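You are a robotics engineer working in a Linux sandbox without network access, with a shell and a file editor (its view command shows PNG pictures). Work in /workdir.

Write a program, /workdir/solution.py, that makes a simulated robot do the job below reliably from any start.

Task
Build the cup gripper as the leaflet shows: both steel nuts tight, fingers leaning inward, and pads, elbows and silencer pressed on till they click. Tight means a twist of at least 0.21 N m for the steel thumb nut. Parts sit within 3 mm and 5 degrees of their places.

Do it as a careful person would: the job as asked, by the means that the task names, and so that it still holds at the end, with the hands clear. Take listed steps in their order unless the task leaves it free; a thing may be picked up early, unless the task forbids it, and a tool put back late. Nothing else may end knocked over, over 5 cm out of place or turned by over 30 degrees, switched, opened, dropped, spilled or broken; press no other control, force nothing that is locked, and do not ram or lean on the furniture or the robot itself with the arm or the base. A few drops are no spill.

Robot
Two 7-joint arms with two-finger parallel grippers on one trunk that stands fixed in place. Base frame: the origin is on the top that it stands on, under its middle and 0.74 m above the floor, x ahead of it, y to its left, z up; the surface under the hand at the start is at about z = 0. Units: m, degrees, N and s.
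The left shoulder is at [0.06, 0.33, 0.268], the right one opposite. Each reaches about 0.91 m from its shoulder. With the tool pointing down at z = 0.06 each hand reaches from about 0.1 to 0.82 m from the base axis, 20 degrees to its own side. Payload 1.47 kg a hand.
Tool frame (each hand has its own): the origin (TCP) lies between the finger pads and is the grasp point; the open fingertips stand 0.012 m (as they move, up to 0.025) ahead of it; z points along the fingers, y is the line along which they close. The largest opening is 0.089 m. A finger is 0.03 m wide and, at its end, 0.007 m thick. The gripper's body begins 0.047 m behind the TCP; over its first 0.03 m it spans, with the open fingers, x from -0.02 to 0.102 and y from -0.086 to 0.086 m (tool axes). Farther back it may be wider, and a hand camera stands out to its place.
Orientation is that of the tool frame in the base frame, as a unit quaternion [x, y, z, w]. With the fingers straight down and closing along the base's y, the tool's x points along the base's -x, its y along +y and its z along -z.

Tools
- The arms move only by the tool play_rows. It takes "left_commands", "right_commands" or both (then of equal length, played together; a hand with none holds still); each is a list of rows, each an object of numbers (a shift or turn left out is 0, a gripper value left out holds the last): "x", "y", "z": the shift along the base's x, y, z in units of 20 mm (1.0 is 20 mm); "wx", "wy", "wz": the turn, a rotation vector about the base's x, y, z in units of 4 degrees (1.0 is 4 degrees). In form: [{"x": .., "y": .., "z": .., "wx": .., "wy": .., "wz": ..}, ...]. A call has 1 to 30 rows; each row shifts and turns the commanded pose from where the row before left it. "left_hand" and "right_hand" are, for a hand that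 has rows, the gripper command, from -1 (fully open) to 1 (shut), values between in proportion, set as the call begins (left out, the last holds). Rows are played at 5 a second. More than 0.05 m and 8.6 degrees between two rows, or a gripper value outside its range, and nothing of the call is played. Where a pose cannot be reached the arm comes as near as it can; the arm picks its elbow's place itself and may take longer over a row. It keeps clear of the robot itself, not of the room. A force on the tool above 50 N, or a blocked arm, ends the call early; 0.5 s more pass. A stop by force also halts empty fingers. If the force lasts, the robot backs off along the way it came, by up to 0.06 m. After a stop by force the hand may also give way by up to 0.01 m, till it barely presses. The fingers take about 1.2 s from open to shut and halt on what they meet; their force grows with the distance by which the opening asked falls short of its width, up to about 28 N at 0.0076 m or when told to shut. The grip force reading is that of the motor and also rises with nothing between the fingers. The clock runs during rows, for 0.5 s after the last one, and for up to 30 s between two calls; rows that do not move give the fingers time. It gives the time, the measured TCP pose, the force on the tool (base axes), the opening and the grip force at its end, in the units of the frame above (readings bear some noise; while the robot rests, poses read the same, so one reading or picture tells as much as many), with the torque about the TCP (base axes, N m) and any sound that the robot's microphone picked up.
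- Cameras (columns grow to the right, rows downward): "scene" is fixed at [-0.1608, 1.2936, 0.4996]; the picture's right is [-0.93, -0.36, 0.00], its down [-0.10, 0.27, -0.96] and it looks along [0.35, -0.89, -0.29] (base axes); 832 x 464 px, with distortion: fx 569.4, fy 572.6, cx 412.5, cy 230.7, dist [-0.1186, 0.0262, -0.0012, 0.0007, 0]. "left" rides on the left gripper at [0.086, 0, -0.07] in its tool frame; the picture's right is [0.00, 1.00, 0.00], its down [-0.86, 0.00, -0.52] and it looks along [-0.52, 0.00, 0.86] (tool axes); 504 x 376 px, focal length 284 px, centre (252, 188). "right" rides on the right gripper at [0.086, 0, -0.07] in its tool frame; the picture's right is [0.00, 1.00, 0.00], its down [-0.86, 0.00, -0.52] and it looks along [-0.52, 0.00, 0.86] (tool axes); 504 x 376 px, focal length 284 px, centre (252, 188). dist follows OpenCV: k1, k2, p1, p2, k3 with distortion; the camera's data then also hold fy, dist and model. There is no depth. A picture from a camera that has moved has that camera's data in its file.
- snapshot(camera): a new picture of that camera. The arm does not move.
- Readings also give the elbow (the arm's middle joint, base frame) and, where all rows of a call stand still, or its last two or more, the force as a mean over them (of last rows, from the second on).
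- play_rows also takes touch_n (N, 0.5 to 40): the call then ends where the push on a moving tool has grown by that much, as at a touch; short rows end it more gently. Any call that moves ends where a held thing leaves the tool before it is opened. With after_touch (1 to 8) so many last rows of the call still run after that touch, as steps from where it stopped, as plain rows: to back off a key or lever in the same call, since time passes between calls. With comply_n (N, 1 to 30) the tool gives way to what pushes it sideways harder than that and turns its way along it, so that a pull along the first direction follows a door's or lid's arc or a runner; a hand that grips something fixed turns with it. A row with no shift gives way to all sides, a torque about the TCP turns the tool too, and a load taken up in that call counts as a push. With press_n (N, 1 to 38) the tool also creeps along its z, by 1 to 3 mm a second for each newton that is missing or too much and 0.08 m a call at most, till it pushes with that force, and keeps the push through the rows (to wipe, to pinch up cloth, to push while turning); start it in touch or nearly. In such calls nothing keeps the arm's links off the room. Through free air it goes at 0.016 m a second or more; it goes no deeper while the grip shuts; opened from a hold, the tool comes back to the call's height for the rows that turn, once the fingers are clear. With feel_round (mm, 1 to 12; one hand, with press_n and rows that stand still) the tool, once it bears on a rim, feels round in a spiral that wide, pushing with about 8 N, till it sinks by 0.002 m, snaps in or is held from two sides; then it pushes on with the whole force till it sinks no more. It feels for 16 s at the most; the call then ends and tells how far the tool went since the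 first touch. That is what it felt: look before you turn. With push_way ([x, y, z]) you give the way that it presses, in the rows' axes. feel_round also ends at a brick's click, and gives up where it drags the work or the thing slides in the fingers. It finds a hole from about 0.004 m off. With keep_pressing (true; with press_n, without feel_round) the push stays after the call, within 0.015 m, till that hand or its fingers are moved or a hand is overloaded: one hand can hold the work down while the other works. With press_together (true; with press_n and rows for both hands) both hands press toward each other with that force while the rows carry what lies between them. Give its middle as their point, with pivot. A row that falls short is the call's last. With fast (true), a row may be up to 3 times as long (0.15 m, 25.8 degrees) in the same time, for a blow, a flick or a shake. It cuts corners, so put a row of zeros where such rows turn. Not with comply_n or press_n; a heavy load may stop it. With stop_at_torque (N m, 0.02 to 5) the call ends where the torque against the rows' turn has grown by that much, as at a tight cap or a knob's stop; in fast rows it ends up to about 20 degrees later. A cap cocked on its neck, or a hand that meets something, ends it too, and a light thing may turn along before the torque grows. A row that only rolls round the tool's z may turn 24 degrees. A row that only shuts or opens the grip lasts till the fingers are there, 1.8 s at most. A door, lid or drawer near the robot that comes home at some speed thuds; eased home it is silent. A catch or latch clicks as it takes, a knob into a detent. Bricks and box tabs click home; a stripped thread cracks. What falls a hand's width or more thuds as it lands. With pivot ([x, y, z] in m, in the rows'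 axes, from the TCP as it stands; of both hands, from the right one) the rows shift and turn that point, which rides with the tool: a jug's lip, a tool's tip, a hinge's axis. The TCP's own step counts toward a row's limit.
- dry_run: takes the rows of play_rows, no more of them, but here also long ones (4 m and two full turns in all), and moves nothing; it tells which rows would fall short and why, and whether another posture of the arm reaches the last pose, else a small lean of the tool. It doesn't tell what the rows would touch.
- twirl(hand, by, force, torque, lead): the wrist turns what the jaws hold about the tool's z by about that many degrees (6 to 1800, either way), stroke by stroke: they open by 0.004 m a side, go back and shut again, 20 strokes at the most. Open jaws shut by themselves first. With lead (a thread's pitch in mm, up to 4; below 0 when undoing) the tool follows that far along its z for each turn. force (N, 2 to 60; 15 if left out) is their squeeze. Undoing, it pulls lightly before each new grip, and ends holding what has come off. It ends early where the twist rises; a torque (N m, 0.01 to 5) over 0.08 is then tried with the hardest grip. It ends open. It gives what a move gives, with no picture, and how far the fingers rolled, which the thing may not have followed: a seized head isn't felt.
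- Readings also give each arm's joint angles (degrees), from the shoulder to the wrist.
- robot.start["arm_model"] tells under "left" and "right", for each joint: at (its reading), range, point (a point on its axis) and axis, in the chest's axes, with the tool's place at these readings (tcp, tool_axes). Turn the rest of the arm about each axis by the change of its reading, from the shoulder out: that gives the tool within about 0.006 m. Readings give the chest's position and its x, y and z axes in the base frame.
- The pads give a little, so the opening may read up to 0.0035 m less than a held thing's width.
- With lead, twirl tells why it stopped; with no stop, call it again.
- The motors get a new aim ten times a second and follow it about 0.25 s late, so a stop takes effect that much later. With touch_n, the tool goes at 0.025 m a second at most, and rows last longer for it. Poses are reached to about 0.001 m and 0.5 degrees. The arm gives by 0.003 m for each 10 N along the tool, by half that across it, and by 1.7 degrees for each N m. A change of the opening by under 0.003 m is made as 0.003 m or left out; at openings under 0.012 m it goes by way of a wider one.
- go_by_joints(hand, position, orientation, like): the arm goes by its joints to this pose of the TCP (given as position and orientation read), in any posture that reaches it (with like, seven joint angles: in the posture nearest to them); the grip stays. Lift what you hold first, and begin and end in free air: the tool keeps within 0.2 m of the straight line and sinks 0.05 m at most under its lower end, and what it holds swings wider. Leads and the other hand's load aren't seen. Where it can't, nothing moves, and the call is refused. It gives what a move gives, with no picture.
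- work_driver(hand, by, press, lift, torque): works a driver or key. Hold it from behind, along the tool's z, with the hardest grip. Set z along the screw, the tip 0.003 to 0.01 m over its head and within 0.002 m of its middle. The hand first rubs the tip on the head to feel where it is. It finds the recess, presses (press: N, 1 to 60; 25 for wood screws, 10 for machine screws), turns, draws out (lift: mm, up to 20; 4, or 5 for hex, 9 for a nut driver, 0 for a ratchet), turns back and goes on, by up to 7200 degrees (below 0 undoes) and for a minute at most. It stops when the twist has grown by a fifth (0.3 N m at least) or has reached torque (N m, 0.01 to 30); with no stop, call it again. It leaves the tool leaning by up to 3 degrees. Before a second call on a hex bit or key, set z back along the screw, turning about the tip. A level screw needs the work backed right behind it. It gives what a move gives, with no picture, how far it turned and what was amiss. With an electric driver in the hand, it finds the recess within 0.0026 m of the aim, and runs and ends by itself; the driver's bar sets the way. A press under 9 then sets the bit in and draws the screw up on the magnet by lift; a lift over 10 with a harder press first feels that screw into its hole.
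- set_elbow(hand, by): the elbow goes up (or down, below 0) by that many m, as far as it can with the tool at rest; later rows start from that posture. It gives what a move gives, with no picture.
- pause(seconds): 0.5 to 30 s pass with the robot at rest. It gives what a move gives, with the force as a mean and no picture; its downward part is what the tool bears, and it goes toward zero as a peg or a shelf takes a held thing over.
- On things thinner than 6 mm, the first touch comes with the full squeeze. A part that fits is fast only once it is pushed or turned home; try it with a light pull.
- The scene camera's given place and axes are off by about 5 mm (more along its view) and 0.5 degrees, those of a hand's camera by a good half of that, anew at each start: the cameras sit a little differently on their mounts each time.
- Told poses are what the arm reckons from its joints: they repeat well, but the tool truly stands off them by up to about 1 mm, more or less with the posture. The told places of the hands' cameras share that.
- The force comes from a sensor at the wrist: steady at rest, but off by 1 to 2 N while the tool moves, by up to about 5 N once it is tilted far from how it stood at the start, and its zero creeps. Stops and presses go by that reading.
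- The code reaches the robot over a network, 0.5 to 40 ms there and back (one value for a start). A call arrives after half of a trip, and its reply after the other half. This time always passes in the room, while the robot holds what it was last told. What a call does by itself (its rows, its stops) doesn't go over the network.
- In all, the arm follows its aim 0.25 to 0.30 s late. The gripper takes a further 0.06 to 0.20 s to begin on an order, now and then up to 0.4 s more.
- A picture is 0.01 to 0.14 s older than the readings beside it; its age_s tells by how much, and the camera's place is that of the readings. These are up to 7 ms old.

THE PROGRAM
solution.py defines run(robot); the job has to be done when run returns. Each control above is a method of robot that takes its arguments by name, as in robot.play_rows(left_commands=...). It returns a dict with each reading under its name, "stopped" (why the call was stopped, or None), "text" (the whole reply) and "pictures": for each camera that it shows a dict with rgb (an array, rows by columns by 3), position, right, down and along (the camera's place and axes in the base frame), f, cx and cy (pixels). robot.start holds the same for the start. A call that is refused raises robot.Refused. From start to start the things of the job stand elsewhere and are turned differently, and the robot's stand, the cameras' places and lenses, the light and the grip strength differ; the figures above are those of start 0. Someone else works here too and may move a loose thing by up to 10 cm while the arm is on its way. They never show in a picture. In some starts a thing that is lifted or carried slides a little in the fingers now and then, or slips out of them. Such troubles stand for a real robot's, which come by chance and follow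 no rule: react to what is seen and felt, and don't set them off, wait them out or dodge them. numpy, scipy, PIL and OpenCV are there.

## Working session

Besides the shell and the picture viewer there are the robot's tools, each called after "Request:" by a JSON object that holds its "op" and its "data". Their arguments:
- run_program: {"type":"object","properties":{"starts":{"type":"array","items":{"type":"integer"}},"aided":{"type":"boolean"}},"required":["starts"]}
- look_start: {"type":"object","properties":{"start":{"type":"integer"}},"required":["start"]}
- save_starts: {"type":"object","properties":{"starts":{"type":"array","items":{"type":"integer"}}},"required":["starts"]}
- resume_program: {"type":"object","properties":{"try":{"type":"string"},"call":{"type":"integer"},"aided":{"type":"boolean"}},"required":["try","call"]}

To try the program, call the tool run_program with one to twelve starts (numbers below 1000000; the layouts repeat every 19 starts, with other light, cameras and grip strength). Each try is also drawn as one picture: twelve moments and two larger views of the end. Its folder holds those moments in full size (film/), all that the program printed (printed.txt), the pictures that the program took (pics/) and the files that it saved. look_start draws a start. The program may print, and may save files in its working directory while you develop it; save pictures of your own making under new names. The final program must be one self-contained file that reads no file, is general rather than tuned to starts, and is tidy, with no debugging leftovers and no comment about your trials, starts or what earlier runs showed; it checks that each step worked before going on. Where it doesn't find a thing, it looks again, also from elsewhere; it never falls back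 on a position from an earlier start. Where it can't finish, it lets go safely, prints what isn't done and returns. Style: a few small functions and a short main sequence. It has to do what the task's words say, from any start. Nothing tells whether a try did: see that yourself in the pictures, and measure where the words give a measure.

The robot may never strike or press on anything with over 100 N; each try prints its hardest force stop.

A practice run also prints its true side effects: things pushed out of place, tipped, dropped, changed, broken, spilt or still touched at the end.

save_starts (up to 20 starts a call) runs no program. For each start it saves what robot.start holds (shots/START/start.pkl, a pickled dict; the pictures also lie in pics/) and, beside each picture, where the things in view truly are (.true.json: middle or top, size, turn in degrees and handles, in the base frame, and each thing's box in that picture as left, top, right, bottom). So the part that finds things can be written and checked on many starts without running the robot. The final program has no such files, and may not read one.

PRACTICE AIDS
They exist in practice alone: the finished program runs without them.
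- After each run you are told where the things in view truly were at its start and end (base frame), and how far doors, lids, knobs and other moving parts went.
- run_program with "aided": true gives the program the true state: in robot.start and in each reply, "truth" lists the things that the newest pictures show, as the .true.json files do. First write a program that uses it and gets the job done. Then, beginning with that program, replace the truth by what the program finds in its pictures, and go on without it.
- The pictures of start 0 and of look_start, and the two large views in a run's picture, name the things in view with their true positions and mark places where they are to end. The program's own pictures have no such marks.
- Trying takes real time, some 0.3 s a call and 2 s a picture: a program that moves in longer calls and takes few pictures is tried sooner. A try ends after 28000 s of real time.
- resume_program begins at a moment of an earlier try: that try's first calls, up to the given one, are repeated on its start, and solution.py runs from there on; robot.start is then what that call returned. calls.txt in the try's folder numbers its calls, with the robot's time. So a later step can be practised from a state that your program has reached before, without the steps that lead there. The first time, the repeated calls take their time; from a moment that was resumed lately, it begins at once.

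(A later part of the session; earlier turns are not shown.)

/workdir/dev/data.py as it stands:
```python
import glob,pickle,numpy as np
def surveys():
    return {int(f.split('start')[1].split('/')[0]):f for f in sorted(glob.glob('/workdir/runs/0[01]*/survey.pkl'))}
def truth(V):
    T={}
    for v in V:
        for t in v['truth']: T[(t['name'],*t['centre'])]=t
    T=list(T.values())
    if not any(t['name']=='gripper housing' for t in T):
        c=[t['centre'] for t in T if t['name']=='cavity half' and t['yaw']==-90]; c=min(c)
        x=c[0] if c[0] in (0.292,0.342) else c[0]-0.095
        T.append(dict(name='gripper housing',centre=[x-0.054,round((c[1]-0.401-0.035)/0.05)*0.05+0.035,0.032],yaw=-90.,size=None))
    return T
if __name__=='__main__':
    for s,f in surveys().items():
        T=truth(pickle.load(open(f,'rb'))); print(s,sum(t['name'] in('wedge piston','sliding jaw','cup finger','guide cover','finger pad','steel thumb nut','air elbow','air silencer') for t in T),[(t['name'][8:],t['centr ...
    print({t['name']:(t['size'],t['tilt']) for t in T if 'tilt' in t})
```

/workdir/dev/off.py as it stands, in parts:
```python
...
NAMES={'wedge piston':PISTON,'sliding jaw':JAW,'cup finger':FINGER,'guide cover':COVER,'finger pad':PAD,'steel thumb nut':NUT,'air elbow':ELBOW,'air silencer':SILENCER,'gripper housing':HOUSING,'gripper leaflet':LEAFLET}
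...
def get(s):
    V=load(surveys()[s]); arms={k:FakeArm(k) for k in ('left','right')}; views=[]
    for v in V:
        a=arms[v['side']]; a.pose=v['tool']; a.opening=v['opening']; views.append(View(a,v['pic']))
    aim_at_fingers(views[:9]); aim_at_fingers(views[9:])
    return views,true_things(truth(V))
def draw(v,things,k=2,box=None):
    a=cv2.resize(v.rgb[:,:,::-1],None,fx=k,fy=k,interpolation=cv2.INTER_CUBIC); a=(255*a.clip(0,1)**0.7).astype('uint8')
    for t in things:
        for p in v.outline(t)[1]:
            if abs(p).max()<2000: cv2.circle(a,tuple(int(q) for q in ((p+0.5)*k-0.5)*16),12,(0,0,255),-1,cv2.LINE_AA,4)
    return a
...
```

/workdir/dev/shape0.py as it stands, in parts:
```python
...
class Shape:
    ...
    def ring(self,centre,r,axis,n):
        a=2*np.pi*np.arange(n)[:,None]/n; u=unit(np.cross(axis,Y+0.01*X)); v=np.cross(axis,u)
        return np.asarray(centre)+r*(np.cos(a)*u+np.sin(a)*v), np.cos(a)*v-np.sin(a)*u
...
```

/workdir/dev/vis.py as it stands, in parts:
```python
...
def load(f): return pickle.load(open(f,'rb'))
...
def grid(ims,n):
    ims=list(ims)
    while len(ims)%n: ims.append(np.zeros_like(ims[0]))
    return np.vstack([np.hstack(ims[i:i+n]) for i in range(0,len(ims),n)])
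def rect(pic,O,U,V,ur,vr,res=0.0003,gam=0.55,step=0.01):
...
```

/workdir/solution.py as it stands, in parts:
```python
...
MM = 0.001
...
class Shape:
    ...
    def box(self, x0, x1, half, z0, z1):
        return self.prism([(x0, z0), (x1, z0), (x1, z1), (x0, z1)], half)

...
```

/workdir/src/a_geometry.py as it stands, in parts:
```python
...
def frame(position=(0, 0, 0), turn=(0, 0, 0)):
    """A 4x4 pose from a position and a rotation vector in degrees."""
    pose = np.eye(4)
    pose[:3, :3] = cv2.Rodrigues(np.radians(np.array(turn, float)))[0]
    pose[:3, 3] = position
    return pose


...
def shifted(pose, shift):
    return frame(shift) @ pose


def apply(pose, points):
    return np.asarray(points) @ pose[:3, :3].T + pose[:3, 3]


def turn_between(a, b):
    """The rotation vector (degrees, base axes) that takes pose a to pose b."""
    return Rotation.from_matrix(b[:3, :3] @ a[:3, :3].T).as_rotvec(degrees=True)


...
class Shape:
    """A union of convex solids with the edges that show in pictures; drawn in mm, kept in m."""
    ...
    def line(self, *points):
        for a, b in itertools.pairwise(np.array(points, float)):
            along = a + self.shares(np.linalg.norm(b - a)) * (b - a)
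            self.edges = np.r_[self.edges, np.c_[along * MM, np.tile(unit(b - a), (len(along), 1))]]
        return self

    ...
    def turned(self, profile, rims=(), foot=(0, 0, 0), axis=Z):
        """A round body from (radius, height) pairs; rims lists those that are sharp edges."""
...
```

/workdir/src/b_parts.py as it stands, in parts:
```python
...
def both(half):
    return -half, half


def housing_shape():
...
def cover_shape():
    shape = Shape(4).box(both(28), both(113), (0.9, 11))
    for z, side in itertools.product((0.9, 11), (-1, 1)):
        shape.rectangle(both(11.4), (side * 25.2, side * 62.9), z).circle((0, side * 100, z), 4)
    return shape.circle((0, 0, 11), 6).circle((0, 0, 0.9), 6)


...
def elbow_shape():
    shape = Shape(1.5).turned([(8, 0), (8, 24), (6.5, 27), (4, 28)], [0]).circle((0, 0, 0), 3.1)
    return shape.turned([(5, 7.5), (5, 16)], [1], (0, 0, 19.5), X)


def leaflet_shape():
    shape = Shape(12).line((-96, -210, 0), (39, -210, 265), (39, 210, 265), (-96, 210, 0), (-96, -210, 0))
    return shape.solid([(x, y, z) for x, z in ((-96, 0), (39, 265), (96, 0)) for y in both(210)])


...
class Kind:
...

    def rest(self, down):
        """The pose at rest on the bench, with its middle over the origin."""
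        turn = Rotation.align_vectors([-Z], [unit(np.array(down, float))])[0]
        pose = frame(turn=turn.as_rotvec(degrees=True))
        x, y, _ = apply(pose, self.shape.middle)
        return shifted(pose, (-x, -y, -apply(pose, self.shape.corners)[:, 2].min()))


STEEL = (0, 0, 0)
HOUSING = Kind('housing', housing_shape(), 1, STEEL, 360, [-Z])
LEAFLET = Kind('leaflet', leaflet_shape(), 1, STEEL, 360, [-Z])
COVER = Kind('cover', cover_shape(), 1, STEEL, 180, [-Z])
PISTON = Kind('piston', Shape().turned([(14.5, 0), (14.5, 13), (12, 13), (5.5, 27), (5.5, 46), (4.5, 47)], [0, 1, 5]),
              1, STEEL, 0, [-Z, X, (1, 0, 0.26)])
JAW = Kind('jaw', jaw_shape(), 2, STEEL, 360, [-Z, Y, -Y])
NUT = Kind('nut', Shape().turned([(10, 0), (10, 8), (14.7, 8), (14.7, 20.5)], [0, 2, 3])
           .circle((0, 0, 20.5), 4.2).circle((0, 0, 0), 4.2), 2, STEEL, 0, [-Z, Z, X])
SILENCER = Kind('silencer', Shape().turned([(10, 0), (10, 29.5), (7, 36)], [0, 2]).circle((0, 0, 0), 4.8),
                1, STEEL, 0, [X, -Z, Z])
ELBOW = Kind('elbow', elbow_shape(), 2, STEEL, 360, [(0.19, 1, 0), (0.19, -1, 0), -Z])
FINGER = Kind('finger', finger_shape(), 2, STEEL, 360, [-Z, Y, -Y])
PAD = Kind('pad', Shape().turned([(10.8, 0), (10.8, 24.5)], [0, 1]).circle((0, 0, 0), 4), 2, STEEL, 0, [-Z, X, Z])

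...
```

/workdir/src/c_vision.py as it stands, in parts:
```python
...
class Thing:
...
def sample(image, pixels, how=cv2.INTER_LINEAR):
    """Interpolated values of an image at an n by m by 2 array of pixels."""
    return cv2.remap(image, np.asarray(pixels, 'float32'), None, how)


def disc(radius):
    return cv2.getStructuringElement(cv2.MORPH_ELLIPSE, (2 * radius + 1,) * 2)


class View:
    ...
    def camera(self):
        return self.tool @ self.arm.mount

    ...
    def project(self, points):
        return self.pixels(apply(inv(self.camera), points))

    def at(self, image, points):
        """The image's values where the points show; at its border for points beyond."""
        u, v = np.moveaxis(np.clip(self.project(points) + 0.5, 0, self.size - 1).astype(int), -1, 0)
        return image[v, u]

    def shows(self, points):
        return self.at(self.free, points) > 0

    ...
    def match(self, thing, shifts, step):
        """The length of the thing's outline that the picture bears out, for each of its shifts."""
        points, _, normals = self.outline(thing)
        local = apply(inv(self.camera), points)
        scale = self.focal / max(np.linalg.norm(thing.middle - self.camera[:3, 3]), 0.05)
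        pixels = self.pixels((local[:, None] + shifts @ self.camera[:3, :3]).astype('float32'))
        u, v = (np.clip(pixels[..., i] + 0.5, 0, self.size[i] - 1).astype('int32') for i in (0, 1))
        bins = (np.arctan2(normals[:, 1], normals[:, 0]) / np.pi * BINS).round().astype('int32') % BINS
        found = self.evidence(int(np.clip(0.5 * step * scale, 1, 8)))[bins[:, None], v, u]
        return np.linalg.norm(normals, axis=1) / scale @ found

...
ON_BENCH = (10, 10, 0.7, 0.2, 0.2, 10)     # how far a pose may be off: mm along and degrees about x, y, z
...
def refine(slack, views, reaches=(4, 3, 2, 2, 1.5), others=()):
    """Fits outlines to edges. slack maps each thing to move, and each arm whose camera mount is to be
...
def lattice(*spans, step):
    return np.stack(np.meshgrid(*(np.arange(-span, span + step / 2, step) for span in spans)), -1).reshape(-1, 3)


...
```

View /workdir/m1.png

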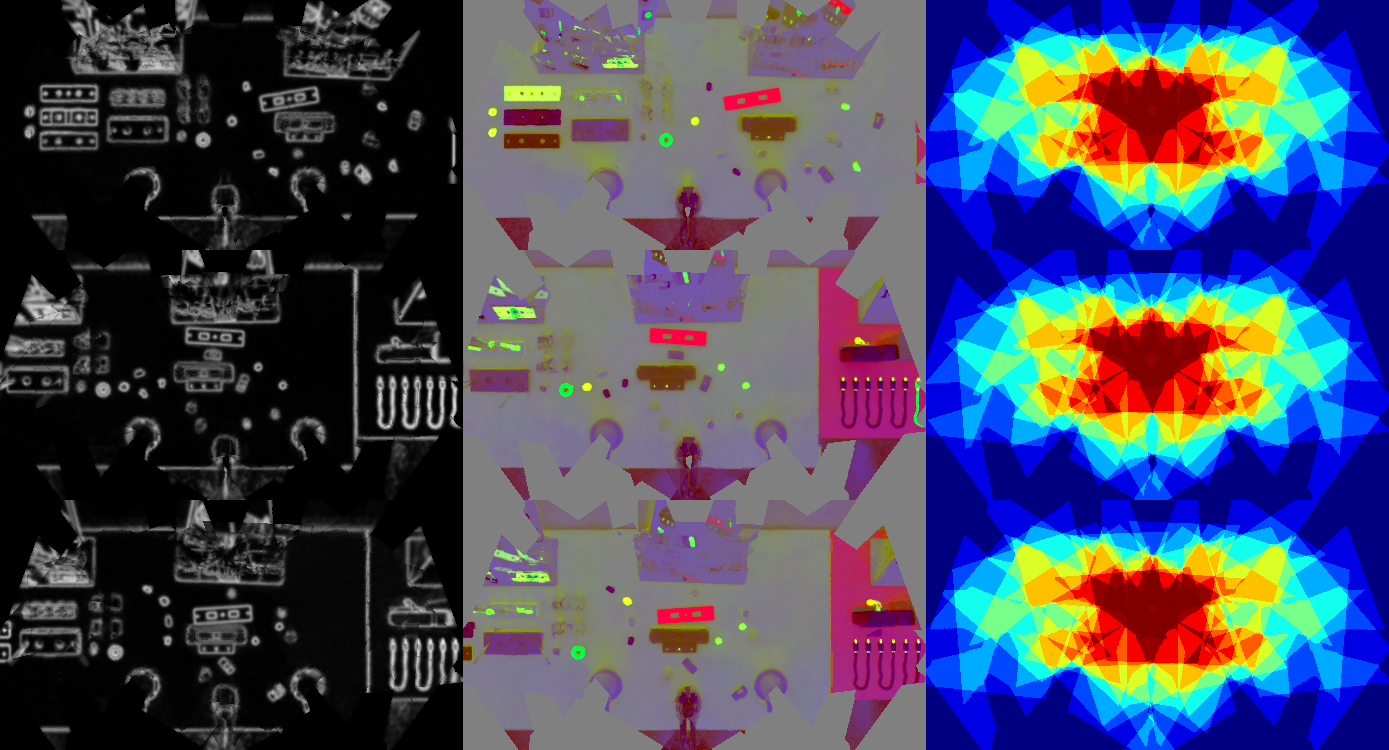

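```bash
cd /workdir && export OMP_NUM_THREADS=1 OPENBLAS_NUM_THREADS=1 && python - <<'E'
s=open('src/b_parts.py').read()
s=s.replace("STEEL = (0, 0, 0)","STEEL = (-0.1, -0.08, -0.02)")
s=s.replace("housing_shape(), 1, STEEL","housing_shape(), 1, (-1.05, -0.18, -0.05)").replace("leaflet_shape(), 1, STEEL","leaflet_shape(), 2, (0.3, -0.14, -0.03)").replace("cover_shape(), 1, STEEL","cover_shape(), 1, (-0.55, -0.36, 0.36)")
s=s.replace("1, STEEL, 0, [-Z, X, (1","1, (-0.8, 1.35, 0.41), 0, [-Z, X, (1").replace("1, STEEL, 0, [X, -Z, Z]","1, (0.25, -0.06, -0.01), 0, [X, -Z, Z]").replace("elbow_shape(), 2, STEEL","elbow_shape(), 2, (-0.33, -1.1, -0.03)").replace("4), 2, STEEL, 0, [-Z, X, Z]","4), 2, (-0.5, 1.42, 0.1), 0, [-Z, X, Z]")
s=s.replace('''    def rest(self''','''    def likeness(self, colours):
        """From 0 to 1, how well the colours agree with its own."""
        tolerance = np.array([0.6, 0.15 + 0.3 * abs(self.colour[1]), 0.15])
        return np.exp(-(((colours - np.array(self.colour)) / tolerance) ** 2).sum(-1))

    def rest(self''')
open('src/b_parts.py','w').write(s)
s=open('src/c_vision.py').read()
s+='''

def search(kind, spot, span, views):
    """The best fit of a part of that kind at rest on the bench within span of the spot."""
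    step = np.clip(kind.shape.radius / 12, 2.5 * MM, 10 * MM)
    turn, shifts, tries = np.degrees(1.5 * step / kind.shape.radius), lattice(span, span, 0, step=step), []
    for down in kind.downs:
        period = kind.period or (360 if any(down[:2]) else 1)
        for yaw in np.arange(0, period, turn):
            thing = Thing(kind, frame((*spot[:2], 0), yaw * Z) @ kind.rest(down))
            matches = sum(view.match(thing, shifts, step) for view in views)
            tries.append(Thing(kind, shifted(thing.pose, shifts[matches.argmax()]), matches.max()))
    finalists = []
    for thing in sorted(tries, key=lambda thing: -thing.score):
        if all(np.linalg.norm(turn_between(thing.pose, other.pose)) > 2.5 * turn for other in finalists):
            finalists.append(thing)
            if len(finalists) == 4:
                break
    scale = max(view.scale(spot) for view in views)
    for thing in finalists:
        refine({thing: ON_BENCH}, views, (max(step * scale, 3), 3, 2, 1.5))
    return max(finalists, key=lambda thing: support(thing, views))


def support(thing, views):
    """The length of the thing's outline that the pictures bear out, less what chance would give."""
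    return sum(view.match(thing, np.zeros((1, 3)), 0)[0] for view in views)


def best_views(views, spot, count=5):
    """Those of the views that show the spot from nearest."""
    around = spot + lattice(0.02, 0.02, 0, step=0.02)
    showing = [view for view in views if view.shows(around).mean() > 0.6]
    return sorted(showing, key=lambda view: -view.scale(spot))[:count]


CELL = 4 * MM
CELLS = np.stack(np.meshgrid(np.arange(-0.2, 0.85, CELL), np.arange(-1, 1, CELL), [0], indexing='ij'), -1)[:, :, 0]


def plan_view(views):
    """The bench from above: how many edges the pictures agree on in each cell, and its colour."""
    points = CELLS + 0.012 * Z
    shown = np.array([view.shows(points) for view in views])
    stack = np.array([view.at(np.dstack([blur(np.max(view.ridges, 0), 4), view.colour]), points) for view in views])
    stack[~shown] = np.inf
    ranks = ((shown.sum(0)[None, ..., None] - 0.5) * (0.3, 0.5, 0.5, 0.5)).astype(int)
    plan = np.nan_to_num(np.take_along_axis(np.sort(stack, axis=0), ranks, 0)[0], posinf=0)
    return plan[..., 0] * (shown.sum(0) >= 2), plan[..., 1:]


def blur(image, sigma):
    return cv2.GaussianBlur(image.astype('float32'), (0, 0), sigma)


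def likely_spots(kind, plan, count):
    """Where a thing of that kind may lie, the likeliest place first."""
    busy, colour = plan
    size = kind.shape.radius / CELL
    if kind.shape.radius > 0.1:
        level = blur(kind.likeness(colour) * (cv2.dilate(busy, disc(8)) > 0.1), size / 3)
    else:
        level = blur(busy * kind.likeness(colour), 2.5) - 0.4 * blur(busy, 10)
    peaks = (level == cv2.dilate(level, disc(round(size / 2) + 3))) & (level > 0.005)
    return CELLS[peaks][np.argsort(-level[peaks])[:count]] + 0.012 * Z
'''
s=s.replace('''        scale = self.focal / max(np.linalg.norm(thing.middle - self.camera[:3, 3]), 0.05)
''','''        scale = self.scale(thing.middle)
''').replace('''    def at(self''','''    def scale(self, point):
        return self.focal / max(np.linalg.norm(point - self.camera[:3, 3]), 0.05)

    def at(self''')
open('src/c_vision.py','w').write(s)
E
cat > dev/t6.py <<'E'
from off import *
for s in surveys():
    V,T=get(s); plan=plan_view(V); row=[]
    for k in (HOUSING,COVER,LEAFLET,PISTON,PAD,ELBOW,SILENCER,NUT,JAW,FINGER):
        sp=likely_spots(k,plan,60)
        for t in T:
            if t.kind is k:
                d=np.linalg.norm((sp-t.middle)[:,:2],axis=1); row.append(f'{k.name[:3]} {d.argmin()}/{len(sp)}:{d.min()*1000:.0f}')
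    print(s,' '.join(row))
E
time python dev/t6.py
```

```text
0 hou 0/16:9 cov 0/5:4 lea 0/5:14 pis 0/1:2 pad 0/3:2 pad 1/3:2 elb 6/25:2 elb 0/25:5 sil 2/60:4 nut 1/60:2 nut 0/60:3 jaw 6/60:6 jaw 11/60:7 fin 37/60:13 fin 29/60:12
2 hou 0/13:5 cov 0/1:4 lea 0/5:29 pis 0/2:3 pad 1/2:6 pad 0/2:2 elb 1/5:3 elb 0/5:5 sil 5/60:3 nut 13/60:4 nut 40/60:3 jaw 17/60:21 jaw 2/60:7 fin 49/60:4 fin 47/60:13
20 hou 0/16:8 cov 0/7:5 lea 0/4:12 pis 0/1:3 pad 0/2:2 pad 1/2:3 elb 1/22:5 elb 0/22:5 sil 5/60:4 nut 0/60:1 nut 1/60:1 jaw 11/60:16 jaw 6/60:7 fin 36/60:8 fin 40/60:15
22 hou 0/13:2 cov 0/4:12 lea 0/5:11 pis 0/1:2 pad 1/2:3 pad 0/2:1 elb 0/17:6 elb 2/17:4 sil 0/60:3 nut 3/60:2 nut 13/60:2 jaw 11/60:21 jaw 2/60:10 fin 42/60:11 fin 50/60:9
23 hou 0/13:6 cov 0/6:4 lea 0/5:38 pis 0/1:2 pad 0/3:2 pad 1/3:4 elb 2/25:4 elb 0/25:4 sil 21/60:4 nut 0/60:2 nut 3/60:2 jaw 7/60:13 jaw 8/60:16 fin 24/60:4 fin 33/60:0
24 hou 0/16:9 cov 0/5:14 lea 0/5:22 pis 0/1:2 pad 1/2:0 pad 0/2:2 elb 1/20:4 elb 0/20:5 sil 17/60:5 nut 1/60:3 nut 4/60:2 jaw 8/60:8 jaw 14/60:8 fin 32/60:7 fin 38/60:9
25 hou 0/13:8 cov 0/4:2 lea 0/6:28 pis 0/1:2 pad 0/2:2 pad 1/2:4 elb 0/21:4 elb 1/21:4 sil 6/60:8 nut 0/60:3 nut 2/60:2 jaw 6/60:12 jaw 5/60:13 fin 35/60:5 fin 33/60:11
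26 hou 0/16:4 cov 0/3:4 lea 0/5:25 pis 0/1:3 pad 0/2:3 pad 1/2:4 elb 0/9:3 elb 1/9:4 sil 8/60:9 nut 1/60:3 nut 0/60:2 jaw 8/60:10 jaw 16/60:16 fin 40/60:15 fin 45/60:16
27 hou 0/13:6 cov 0/5:3 lea 0/4:5 pis 0/1:1 pad 1/2:4 pad 0/2:2 elb 1/23:5 elb 0/23:7 sil 7/60:4 nut 10/60:4 nut 0/60:1 jaw 2/60:6 jaw 18/60:14 fin 18/60:86 fin 42/60:11
28 hou 0/14:8 cov 0/6:4 lea 0/3:11 pis 0/1:1 pad 0/2:3 pad 1/2:1 elb 0/18:4 elb 1/18:5 sil 3/60:3 nut 1/60:2 nut 0/60:2 jaw 3/60:18 jaw 7/60:13 fin 49/60:10 fin 48/60:6
29 hou 0/13:5 cov 0/3:7 lea 0/5:7 pis 0/1:2 pad 1/2:1 pad 0/2:1 elb 1/14:4 elb 0/14:4 sil 8/60:4 nut 5/60:2 nut 0/60:4 jaw 10/60:16 jaw 12/60:5 fin 47/60:14 fin 53/60:9
30 hou 0/14:2 cov 0/4:13 lea 0/5:5 pis 0/1:3 pad 1/2:1 pad 0/2:4 elb 1/19:6 elb 0/19:4 sil 3/60:1 nut 1/60:3 nut 2/60:3 jaw 9/60:14 jaw 13/60:10 fin 48/60:11 fin 42/60:19
31 hou 0/13:8 cov 0/2:11 lea 0/6:28 pis 0/1:1 pad 0/2:1 pad 1/2:3 elb 0/14:4 elb 1/14:4 sil 6/60:5 nut 0/60:4 nut 10/60:2 jaw 9/60:15 jaw 2/60:10 fin 31/60:12 fin 44/60:15
32 hou 0/16:8 cov 0/3:4 lea 0/3:14 pis 0/1:2 pad 1/2:3 pad 0/2:1 elb 2/15:4 elb 0/15:3 sil 6/60:4 nut 1/60:3 nut 0/60:0 jaw 5/60:7 jaw 14/60:8 fin 44/60:5 fin 26/60:10
33 hou 0/12:4 cov 0/3:4 lea 0/6:43 pis 0/1:0 pad 1/2:2 pad 0/2:1 elb 1/8:4 elb 0/8:6 sil 4/60:2 nut 12/60:0 nut 3/60:2 jaw 8/60:2 jaw 18/60:5 fin 39/60:9 fin 28/60:11
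34 hou 0/16:4 cov 0/3:2 lea 0/5:56 pis 0/1:2 pad 1/2:3 pad 0/2:3 elb 0/18:4 elb 6/18:3 sil 4/60:4 nut 9/60:1 nut 1/60:1 jaw 0/60:7 jaw 10/60:6 fin 46/60:9 fin 39/60:9
35 hou 0/12:6 cov 0/4:2 lea 0/4:24 pis 0/1:2 pad 1/2:1 pad 0/2:1 elb 0/18:4 elb 1/18:4 sil 2/60:9 nut 2/60:4 nut 0/60:2 jaw 17/60:21 jaw 5/60:13 fin 45/60:5 fin 52/60:8
36 hou 0/14:4 cov 0/4:7 lea 0/6:34 pis 0/1:5 pad 0/2:2 pad 1/2:6 elb 0/11:6 elb 1/11:4 sil 3/60:5 nut 1/60:1 nut 7/60:3 jaw 13/60:13 jaw 4/60:4 fin 34/60:10 fin 48/60:11
37 hou 0/13:4 cov 0/3:5 lea 0/5:30 pis 0/1:1 pad 1/2:3 pad 0/2:2 elb 2/18:4 elb 0/18:4 sil 5/60:3 nut 0/60:2 nut 1/60:1 jaw 6/60:15 jaw 3/60:3 fin 37/60:14 fin 48/60:9
real	0m44.993s
user	0m43.425s
sys	0m1.532s
```

```bash
cd /workdir && export OMP_NUM_THREADS=1 OPENBLAS_NUM_THREADS=1 && cat > dev/t7.py <<'E'
from off import *
import os
if not os.path.exists('/tmp/plans.pkl'):
    P={}
    for s in surveys():
        V,T=get(s); P[s]=(plan_view(V),[(t.kind.name,t.pose) for t in T])
    pickle.dump(P,open('/tmp/plans.pkl','wb'))
P=load('/tmp/plans.pkl'); K={k.name:k for k in NAMES.values()}
def covered(things,grow):
    m=np.zeros(CELLS.shape[:2],'uint8')
    for t in things:
        c=((apply(t.pose,t.kind.shape.corners)-CELLS[0,0])[:,1::-1]/CELL).round().astype('int32'); cv2.fillConvexPoly(m,cv2.convexHull(c),1)
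    return cv2.dilate(m,disc(grow))
ims=[]
for thr,lam,sg in ((0.05,1,3),(0.05,2,3),(0.08,1,3),(0.08,2,3),(0.12,2,3),(0.08,3,3),(0.08,2,4)):
  R={};D={}
  for s,((busy,col),T) in P.items():
    T=[Thing(K[n],p) for n,p in T]; known=covered([t for t in T if t.kind in (HOUSING,COVER,LEAFLET,PISTON,PAD,ELBOW)],3)
    m=np.minimum(busy/thr,1)**2*(1-known); ring=disc(13).astype('float32'); ring[3:-3,3:-3]-=disc(10)
    level=blur(m*NUT.likeness(col),sg)-lam*cv2.filter2D(m.astype('float32'),-1,ring/ring.sum())
    peaks=(level==cv2.dilate(level,disc(8)))&(level>0.005); sp=CELLS[peaks][np.argsort(-level[peaks])]
    for t in T:
        if t.kind in (NUT,JAW,FINGER,SILENCER):
            d=np.linalg.norm((sp-t.middle)[:,:2],axis=1); R.setdefault(t.kind.name,[]).append(d.argmin()); D.setdefault(t.kind.name,[]).append(d.min()*1000)
    if (thr,lam,sg)==(0.08,2,3) and s in (0,27,30,2): ims.append(cv2.cvtColor((m*200+known*50).astype('uint8'),8))
  print(thr,lam,sg,{k:(sorted(map(int,R[k]))[-2:],sorted(map(int,D[k]))[-2:]) for k in R})
cv2.imwrite('/workdir/m1.png',cv2.resize(grid(ims,2),None,fx=1.5,fy=1.5))
E
time python dev/t7.py
```

```text
0.05 1 3 {'finger': ([24, 36], [9, 13]), 'jaw': ([18, 40], [23, 25]), 'nut': ([10, 12], [7, 8]), 'silencer': ([5, 6], [9, 12])}
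0.05 2 3 {'finger': ([11, 41], [120, 150]), 'jaw': ([14, 19], [124, 129]), 'nut': ([8, 18], [15, 142]), 'silencer': ([4, 5], [9, 11])}
0.08 1 3 {'finger': ([22, 26], [9, 9]), 'jaw': ([8, 15], [5, 17]), 'nut': ([12, 12], [7, 11]), 'silencer': ([6, 7], [5, 11])}
0.08 2 3 {'finger': ([30, 51], [13, 114]), 'jaw': ([10, 10], [4, 100]), 'nut': ([6, 11], [15, 16]), 'silencer': ([6, 6], [9, 11])}
0.12 2 3 {'finger': ([22, 36], [15, 16]), 'jaw': ([5, 12], [5, 6]), 'nut': ([4, 7], [15, 16]), 'silencer': ([5, 6], [8, 9])}
0.08 3 3 {'finger': ([11, 38], [95, 114]), 'jaw': ([13, 14], [4, 100]), 'nut': ([6, 13], [15, 16]), 'silencer': ([4, 5], [9, 11])}
0.08 2 4 {'finger': ([39, 48], [15, 110]), 'jaw': ([7, 8], [4, 100]), 'nut': ([6, 9], [15, 16]), 'silencer': ([6, 7], [9, 11])}
real	0m46.683s
user	0m45.194s
sys	0m1.442s
```

View /workdir/m1.png

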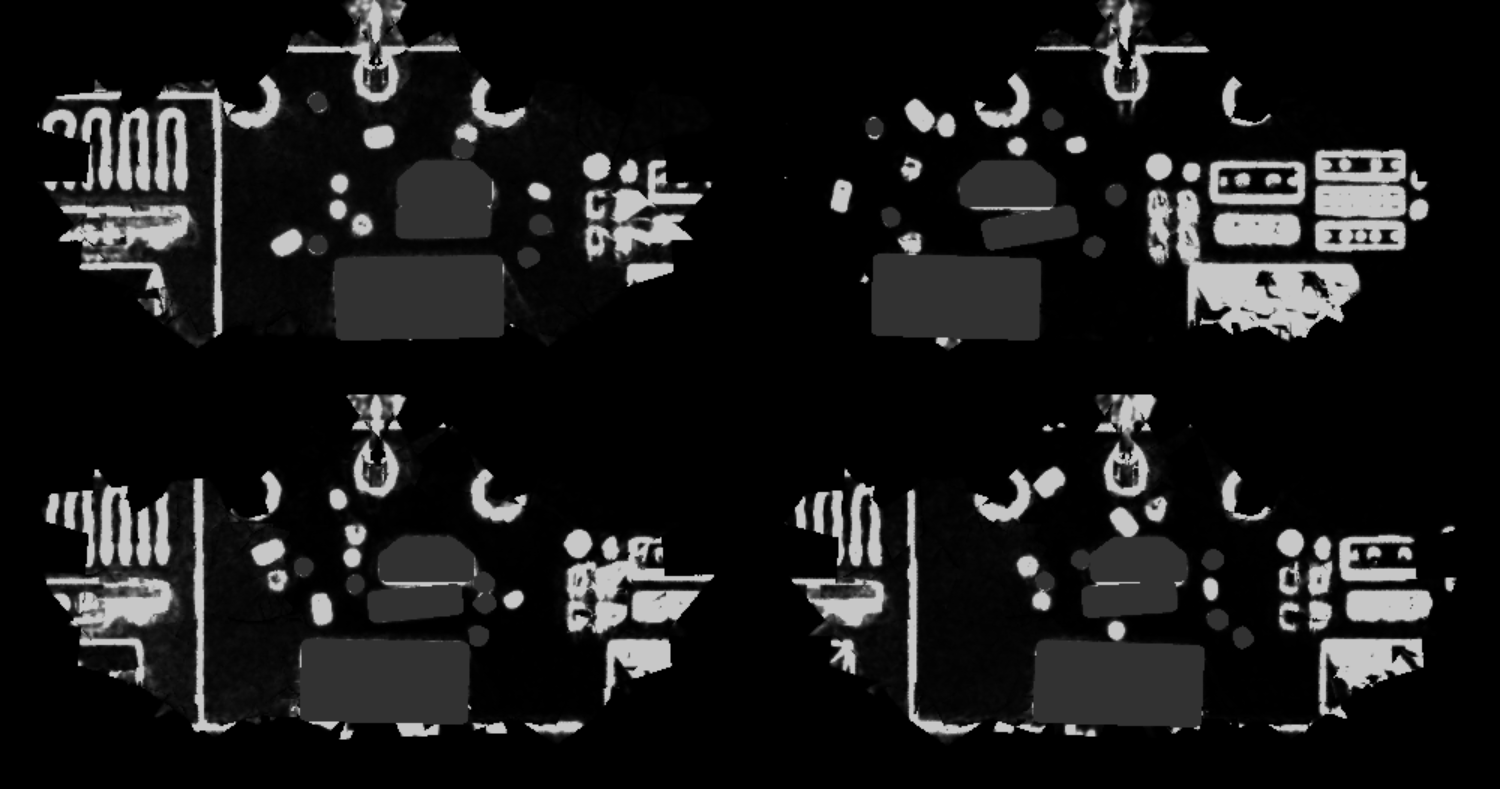

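```bash
cd /workdir && export OMP_NUM_THREADS=1 OPENBLAS_NUM_THREADS=1 && python - <<'E'
import sys; sys.path.insert(0,'dev')
from vis import *
ims=[]
for s in (0,1,4,5,6,7,8,9,10,11,12,13):
    st=load(f'shots/{s}/start.pkl'); p=st['pictures']['scene']
    print(s,np.round(p['position'],2),st['chest position'],np.round(st['arm_model']['left']['joints'][0]['point'],3) if 'joints' in st['arm_model']['left'] else '')
    if abs(p['position'][1])>0.7 and len(ims)<3: ims.append(rect(p,(0,0,0),(1,0,0),(0,0,-1),(-0.3,0.2),(-0.7,0.05),res=0.0012,step=0.05))
print(st['arm_model']['right'])
V=load('runs/009_start24/survey.pkl')
ims.append(rect(V[4]['pic'],(0,0,0),(1,0,0),(0,0,-1),(-0.3,0.2),(-0.7,0.05),res=0.0012,step=0.05))
cv2.imwrite('m1.png',grid(ims,4))
E
```

```text
0 [-0.16  1.29  0.5 ] [0.0001, 0.0, 0.268] 
1 [ 0.07 -0.13  1.05] [0.0, -0.0, 0.2681] 
4 [-0.41 -0.49  0.32] [0.0001, 0.0, 0.2679] 
5 [-0.1   0.02  0.79] [-0.0002, -0.0001, 0.2681] 
6 [-0.11  0.03  0.78] [-0.0001, 0.0001, 0.2679] 
7 [ 0.09 -0.05  1.03] [0.0, 0.0001, 0.2679] 
8 [0.   0.06 1.04] [-0.0, -0.0, 0.2681] 
9 [-0.09 -1.18  0.58] [-0.0001, -0.0, 0.2681] 
10 [-0.09 -0.08  1.04] [0.0002, 0.0001, 0.2682] 
11 [0.1  0.82 0.54] [-0.0, 0.0001, 0.268] 
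12 [-0.03 -0.22  1.06] [0.0001, 0.0001, 0.2679] 
13 [-0.11 -0.17  1.04] [-0.0001, 0.0, 0.2681] 
{'at': [80.86, -29.58, -51.36, 129.64, -23.99, 71.56, -138.54], 'range': [[-175.0, 175.0], [-116.0, 118.0], [-175.0, 175.0], [-3.0, 181.0], [-175.0, 175.0], [-95.0, 178.0], [-175.0, 175.0]], 'point': [[0.06, -0.33, 0.0], [0.06, -0.33, 0.0], [0.037, -0.4728, 0.2549], [0.082, -0.4512, 0.271], [0.363, -0.2447, 0.2294], [0.363, -0.2447, 0.2294], [0.4199, -0.1944, 0.1324]], 'axis': [[0.0, 0.0, 1.0], [-0.9873, 0.1588, 0.0], [-0.0784, -0.4874, 0.8697], [-0.5086, 0.7698, 0.3856], [0.7103, 0.6282, -0.3174], [-0.6625, 0.7491, 0.0001], [-0.001, -0.0008, -1.0]], 'slides': [False, False, False, False, False, False, False], 'tcp': [0.4197, -0.1945, -0.0174], 'tool_axes': [[-1.0, -0.0006, 0.001], [-0.0006, 1.0, -0.0008], [-0.001, -0.0008, -1.0]]}
```

View /workdir/m1.png

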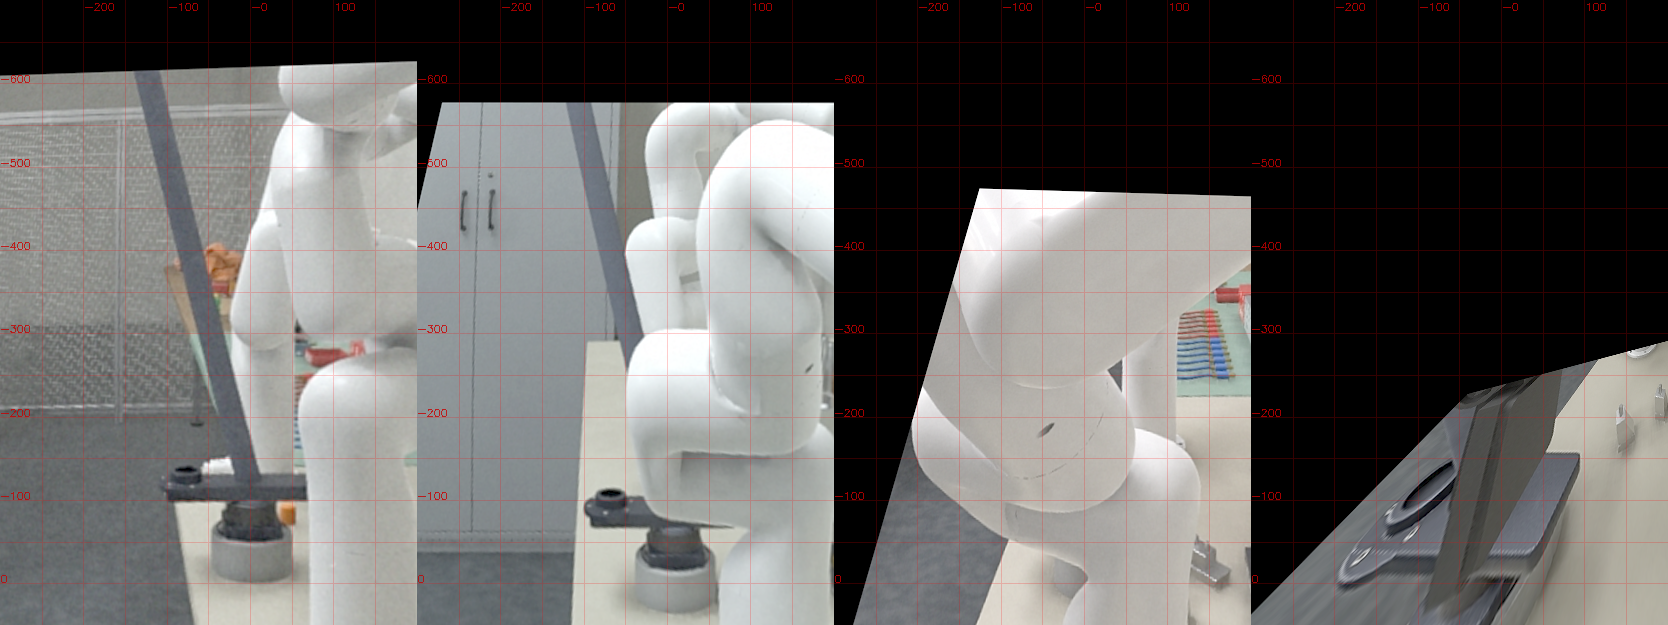

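```bash
cd /workdir && export OMP_NUM_THREADS=1 OPENBLAS_NUM_THREADS=1 && cat > dev/t8.py <<'E'
from off import *
V,T=get(24)
g=np.stack(np.meshgrid(np.arange(-0.13,0.12,0.0007),np.arange(0.08,-0.08,-0.0007)),-1)
ims=[]
for z in (0.085,0.095,0.105,0.115):
    P=np.dstack([g,0*g[...,0]+z]); a=np.zeros((*g.shape[:2],3))
    for c,i in enumerate((4,5,14)):
        v=V[i]; a[...,c]=sample(v.rgb,v.project(P)).mean(2)*v.shows(P)
    a=(a**0.6*255).astype('uint8')
    for x in np.arange(-0.12,0.12,0.02): cv2.line(a,(int((x+0.13)/0.0007),0),(int((x+0.13)/0.0007),8 if abs(x)>1e-6 else 300),(255,255,255))
    ims.append(a)
S=Shape(3).box((-15,62),both(30),(88,102)).turned([(47,0),(47,45)],[0,1]); B=Shape(4).turned([(63,0),(63,10),(47,10),(47,100)],[0,1],(60,330,0)).turned([(63,0),(63,10),(47,10),(47,100)],[0,1],(60,-330,0))
th=[Thing(Kind('s',s,1,0,0,[]),np.eye(4)) for s in (S,B)]
b=grid([cv2.resize(draw(V[i],th,2),(716,534)) for i in (4,5,14,15)],2)
a=grid(ims,4); cv2.imwrite('/workdir/m1.png',np.vstack([a[:,:1432],b[:,:a.shape[1]]]))
E
time python dev/t8.py
```

```text
real	0m1.113s
user	0m0.928s
sys	0m0.169s
```

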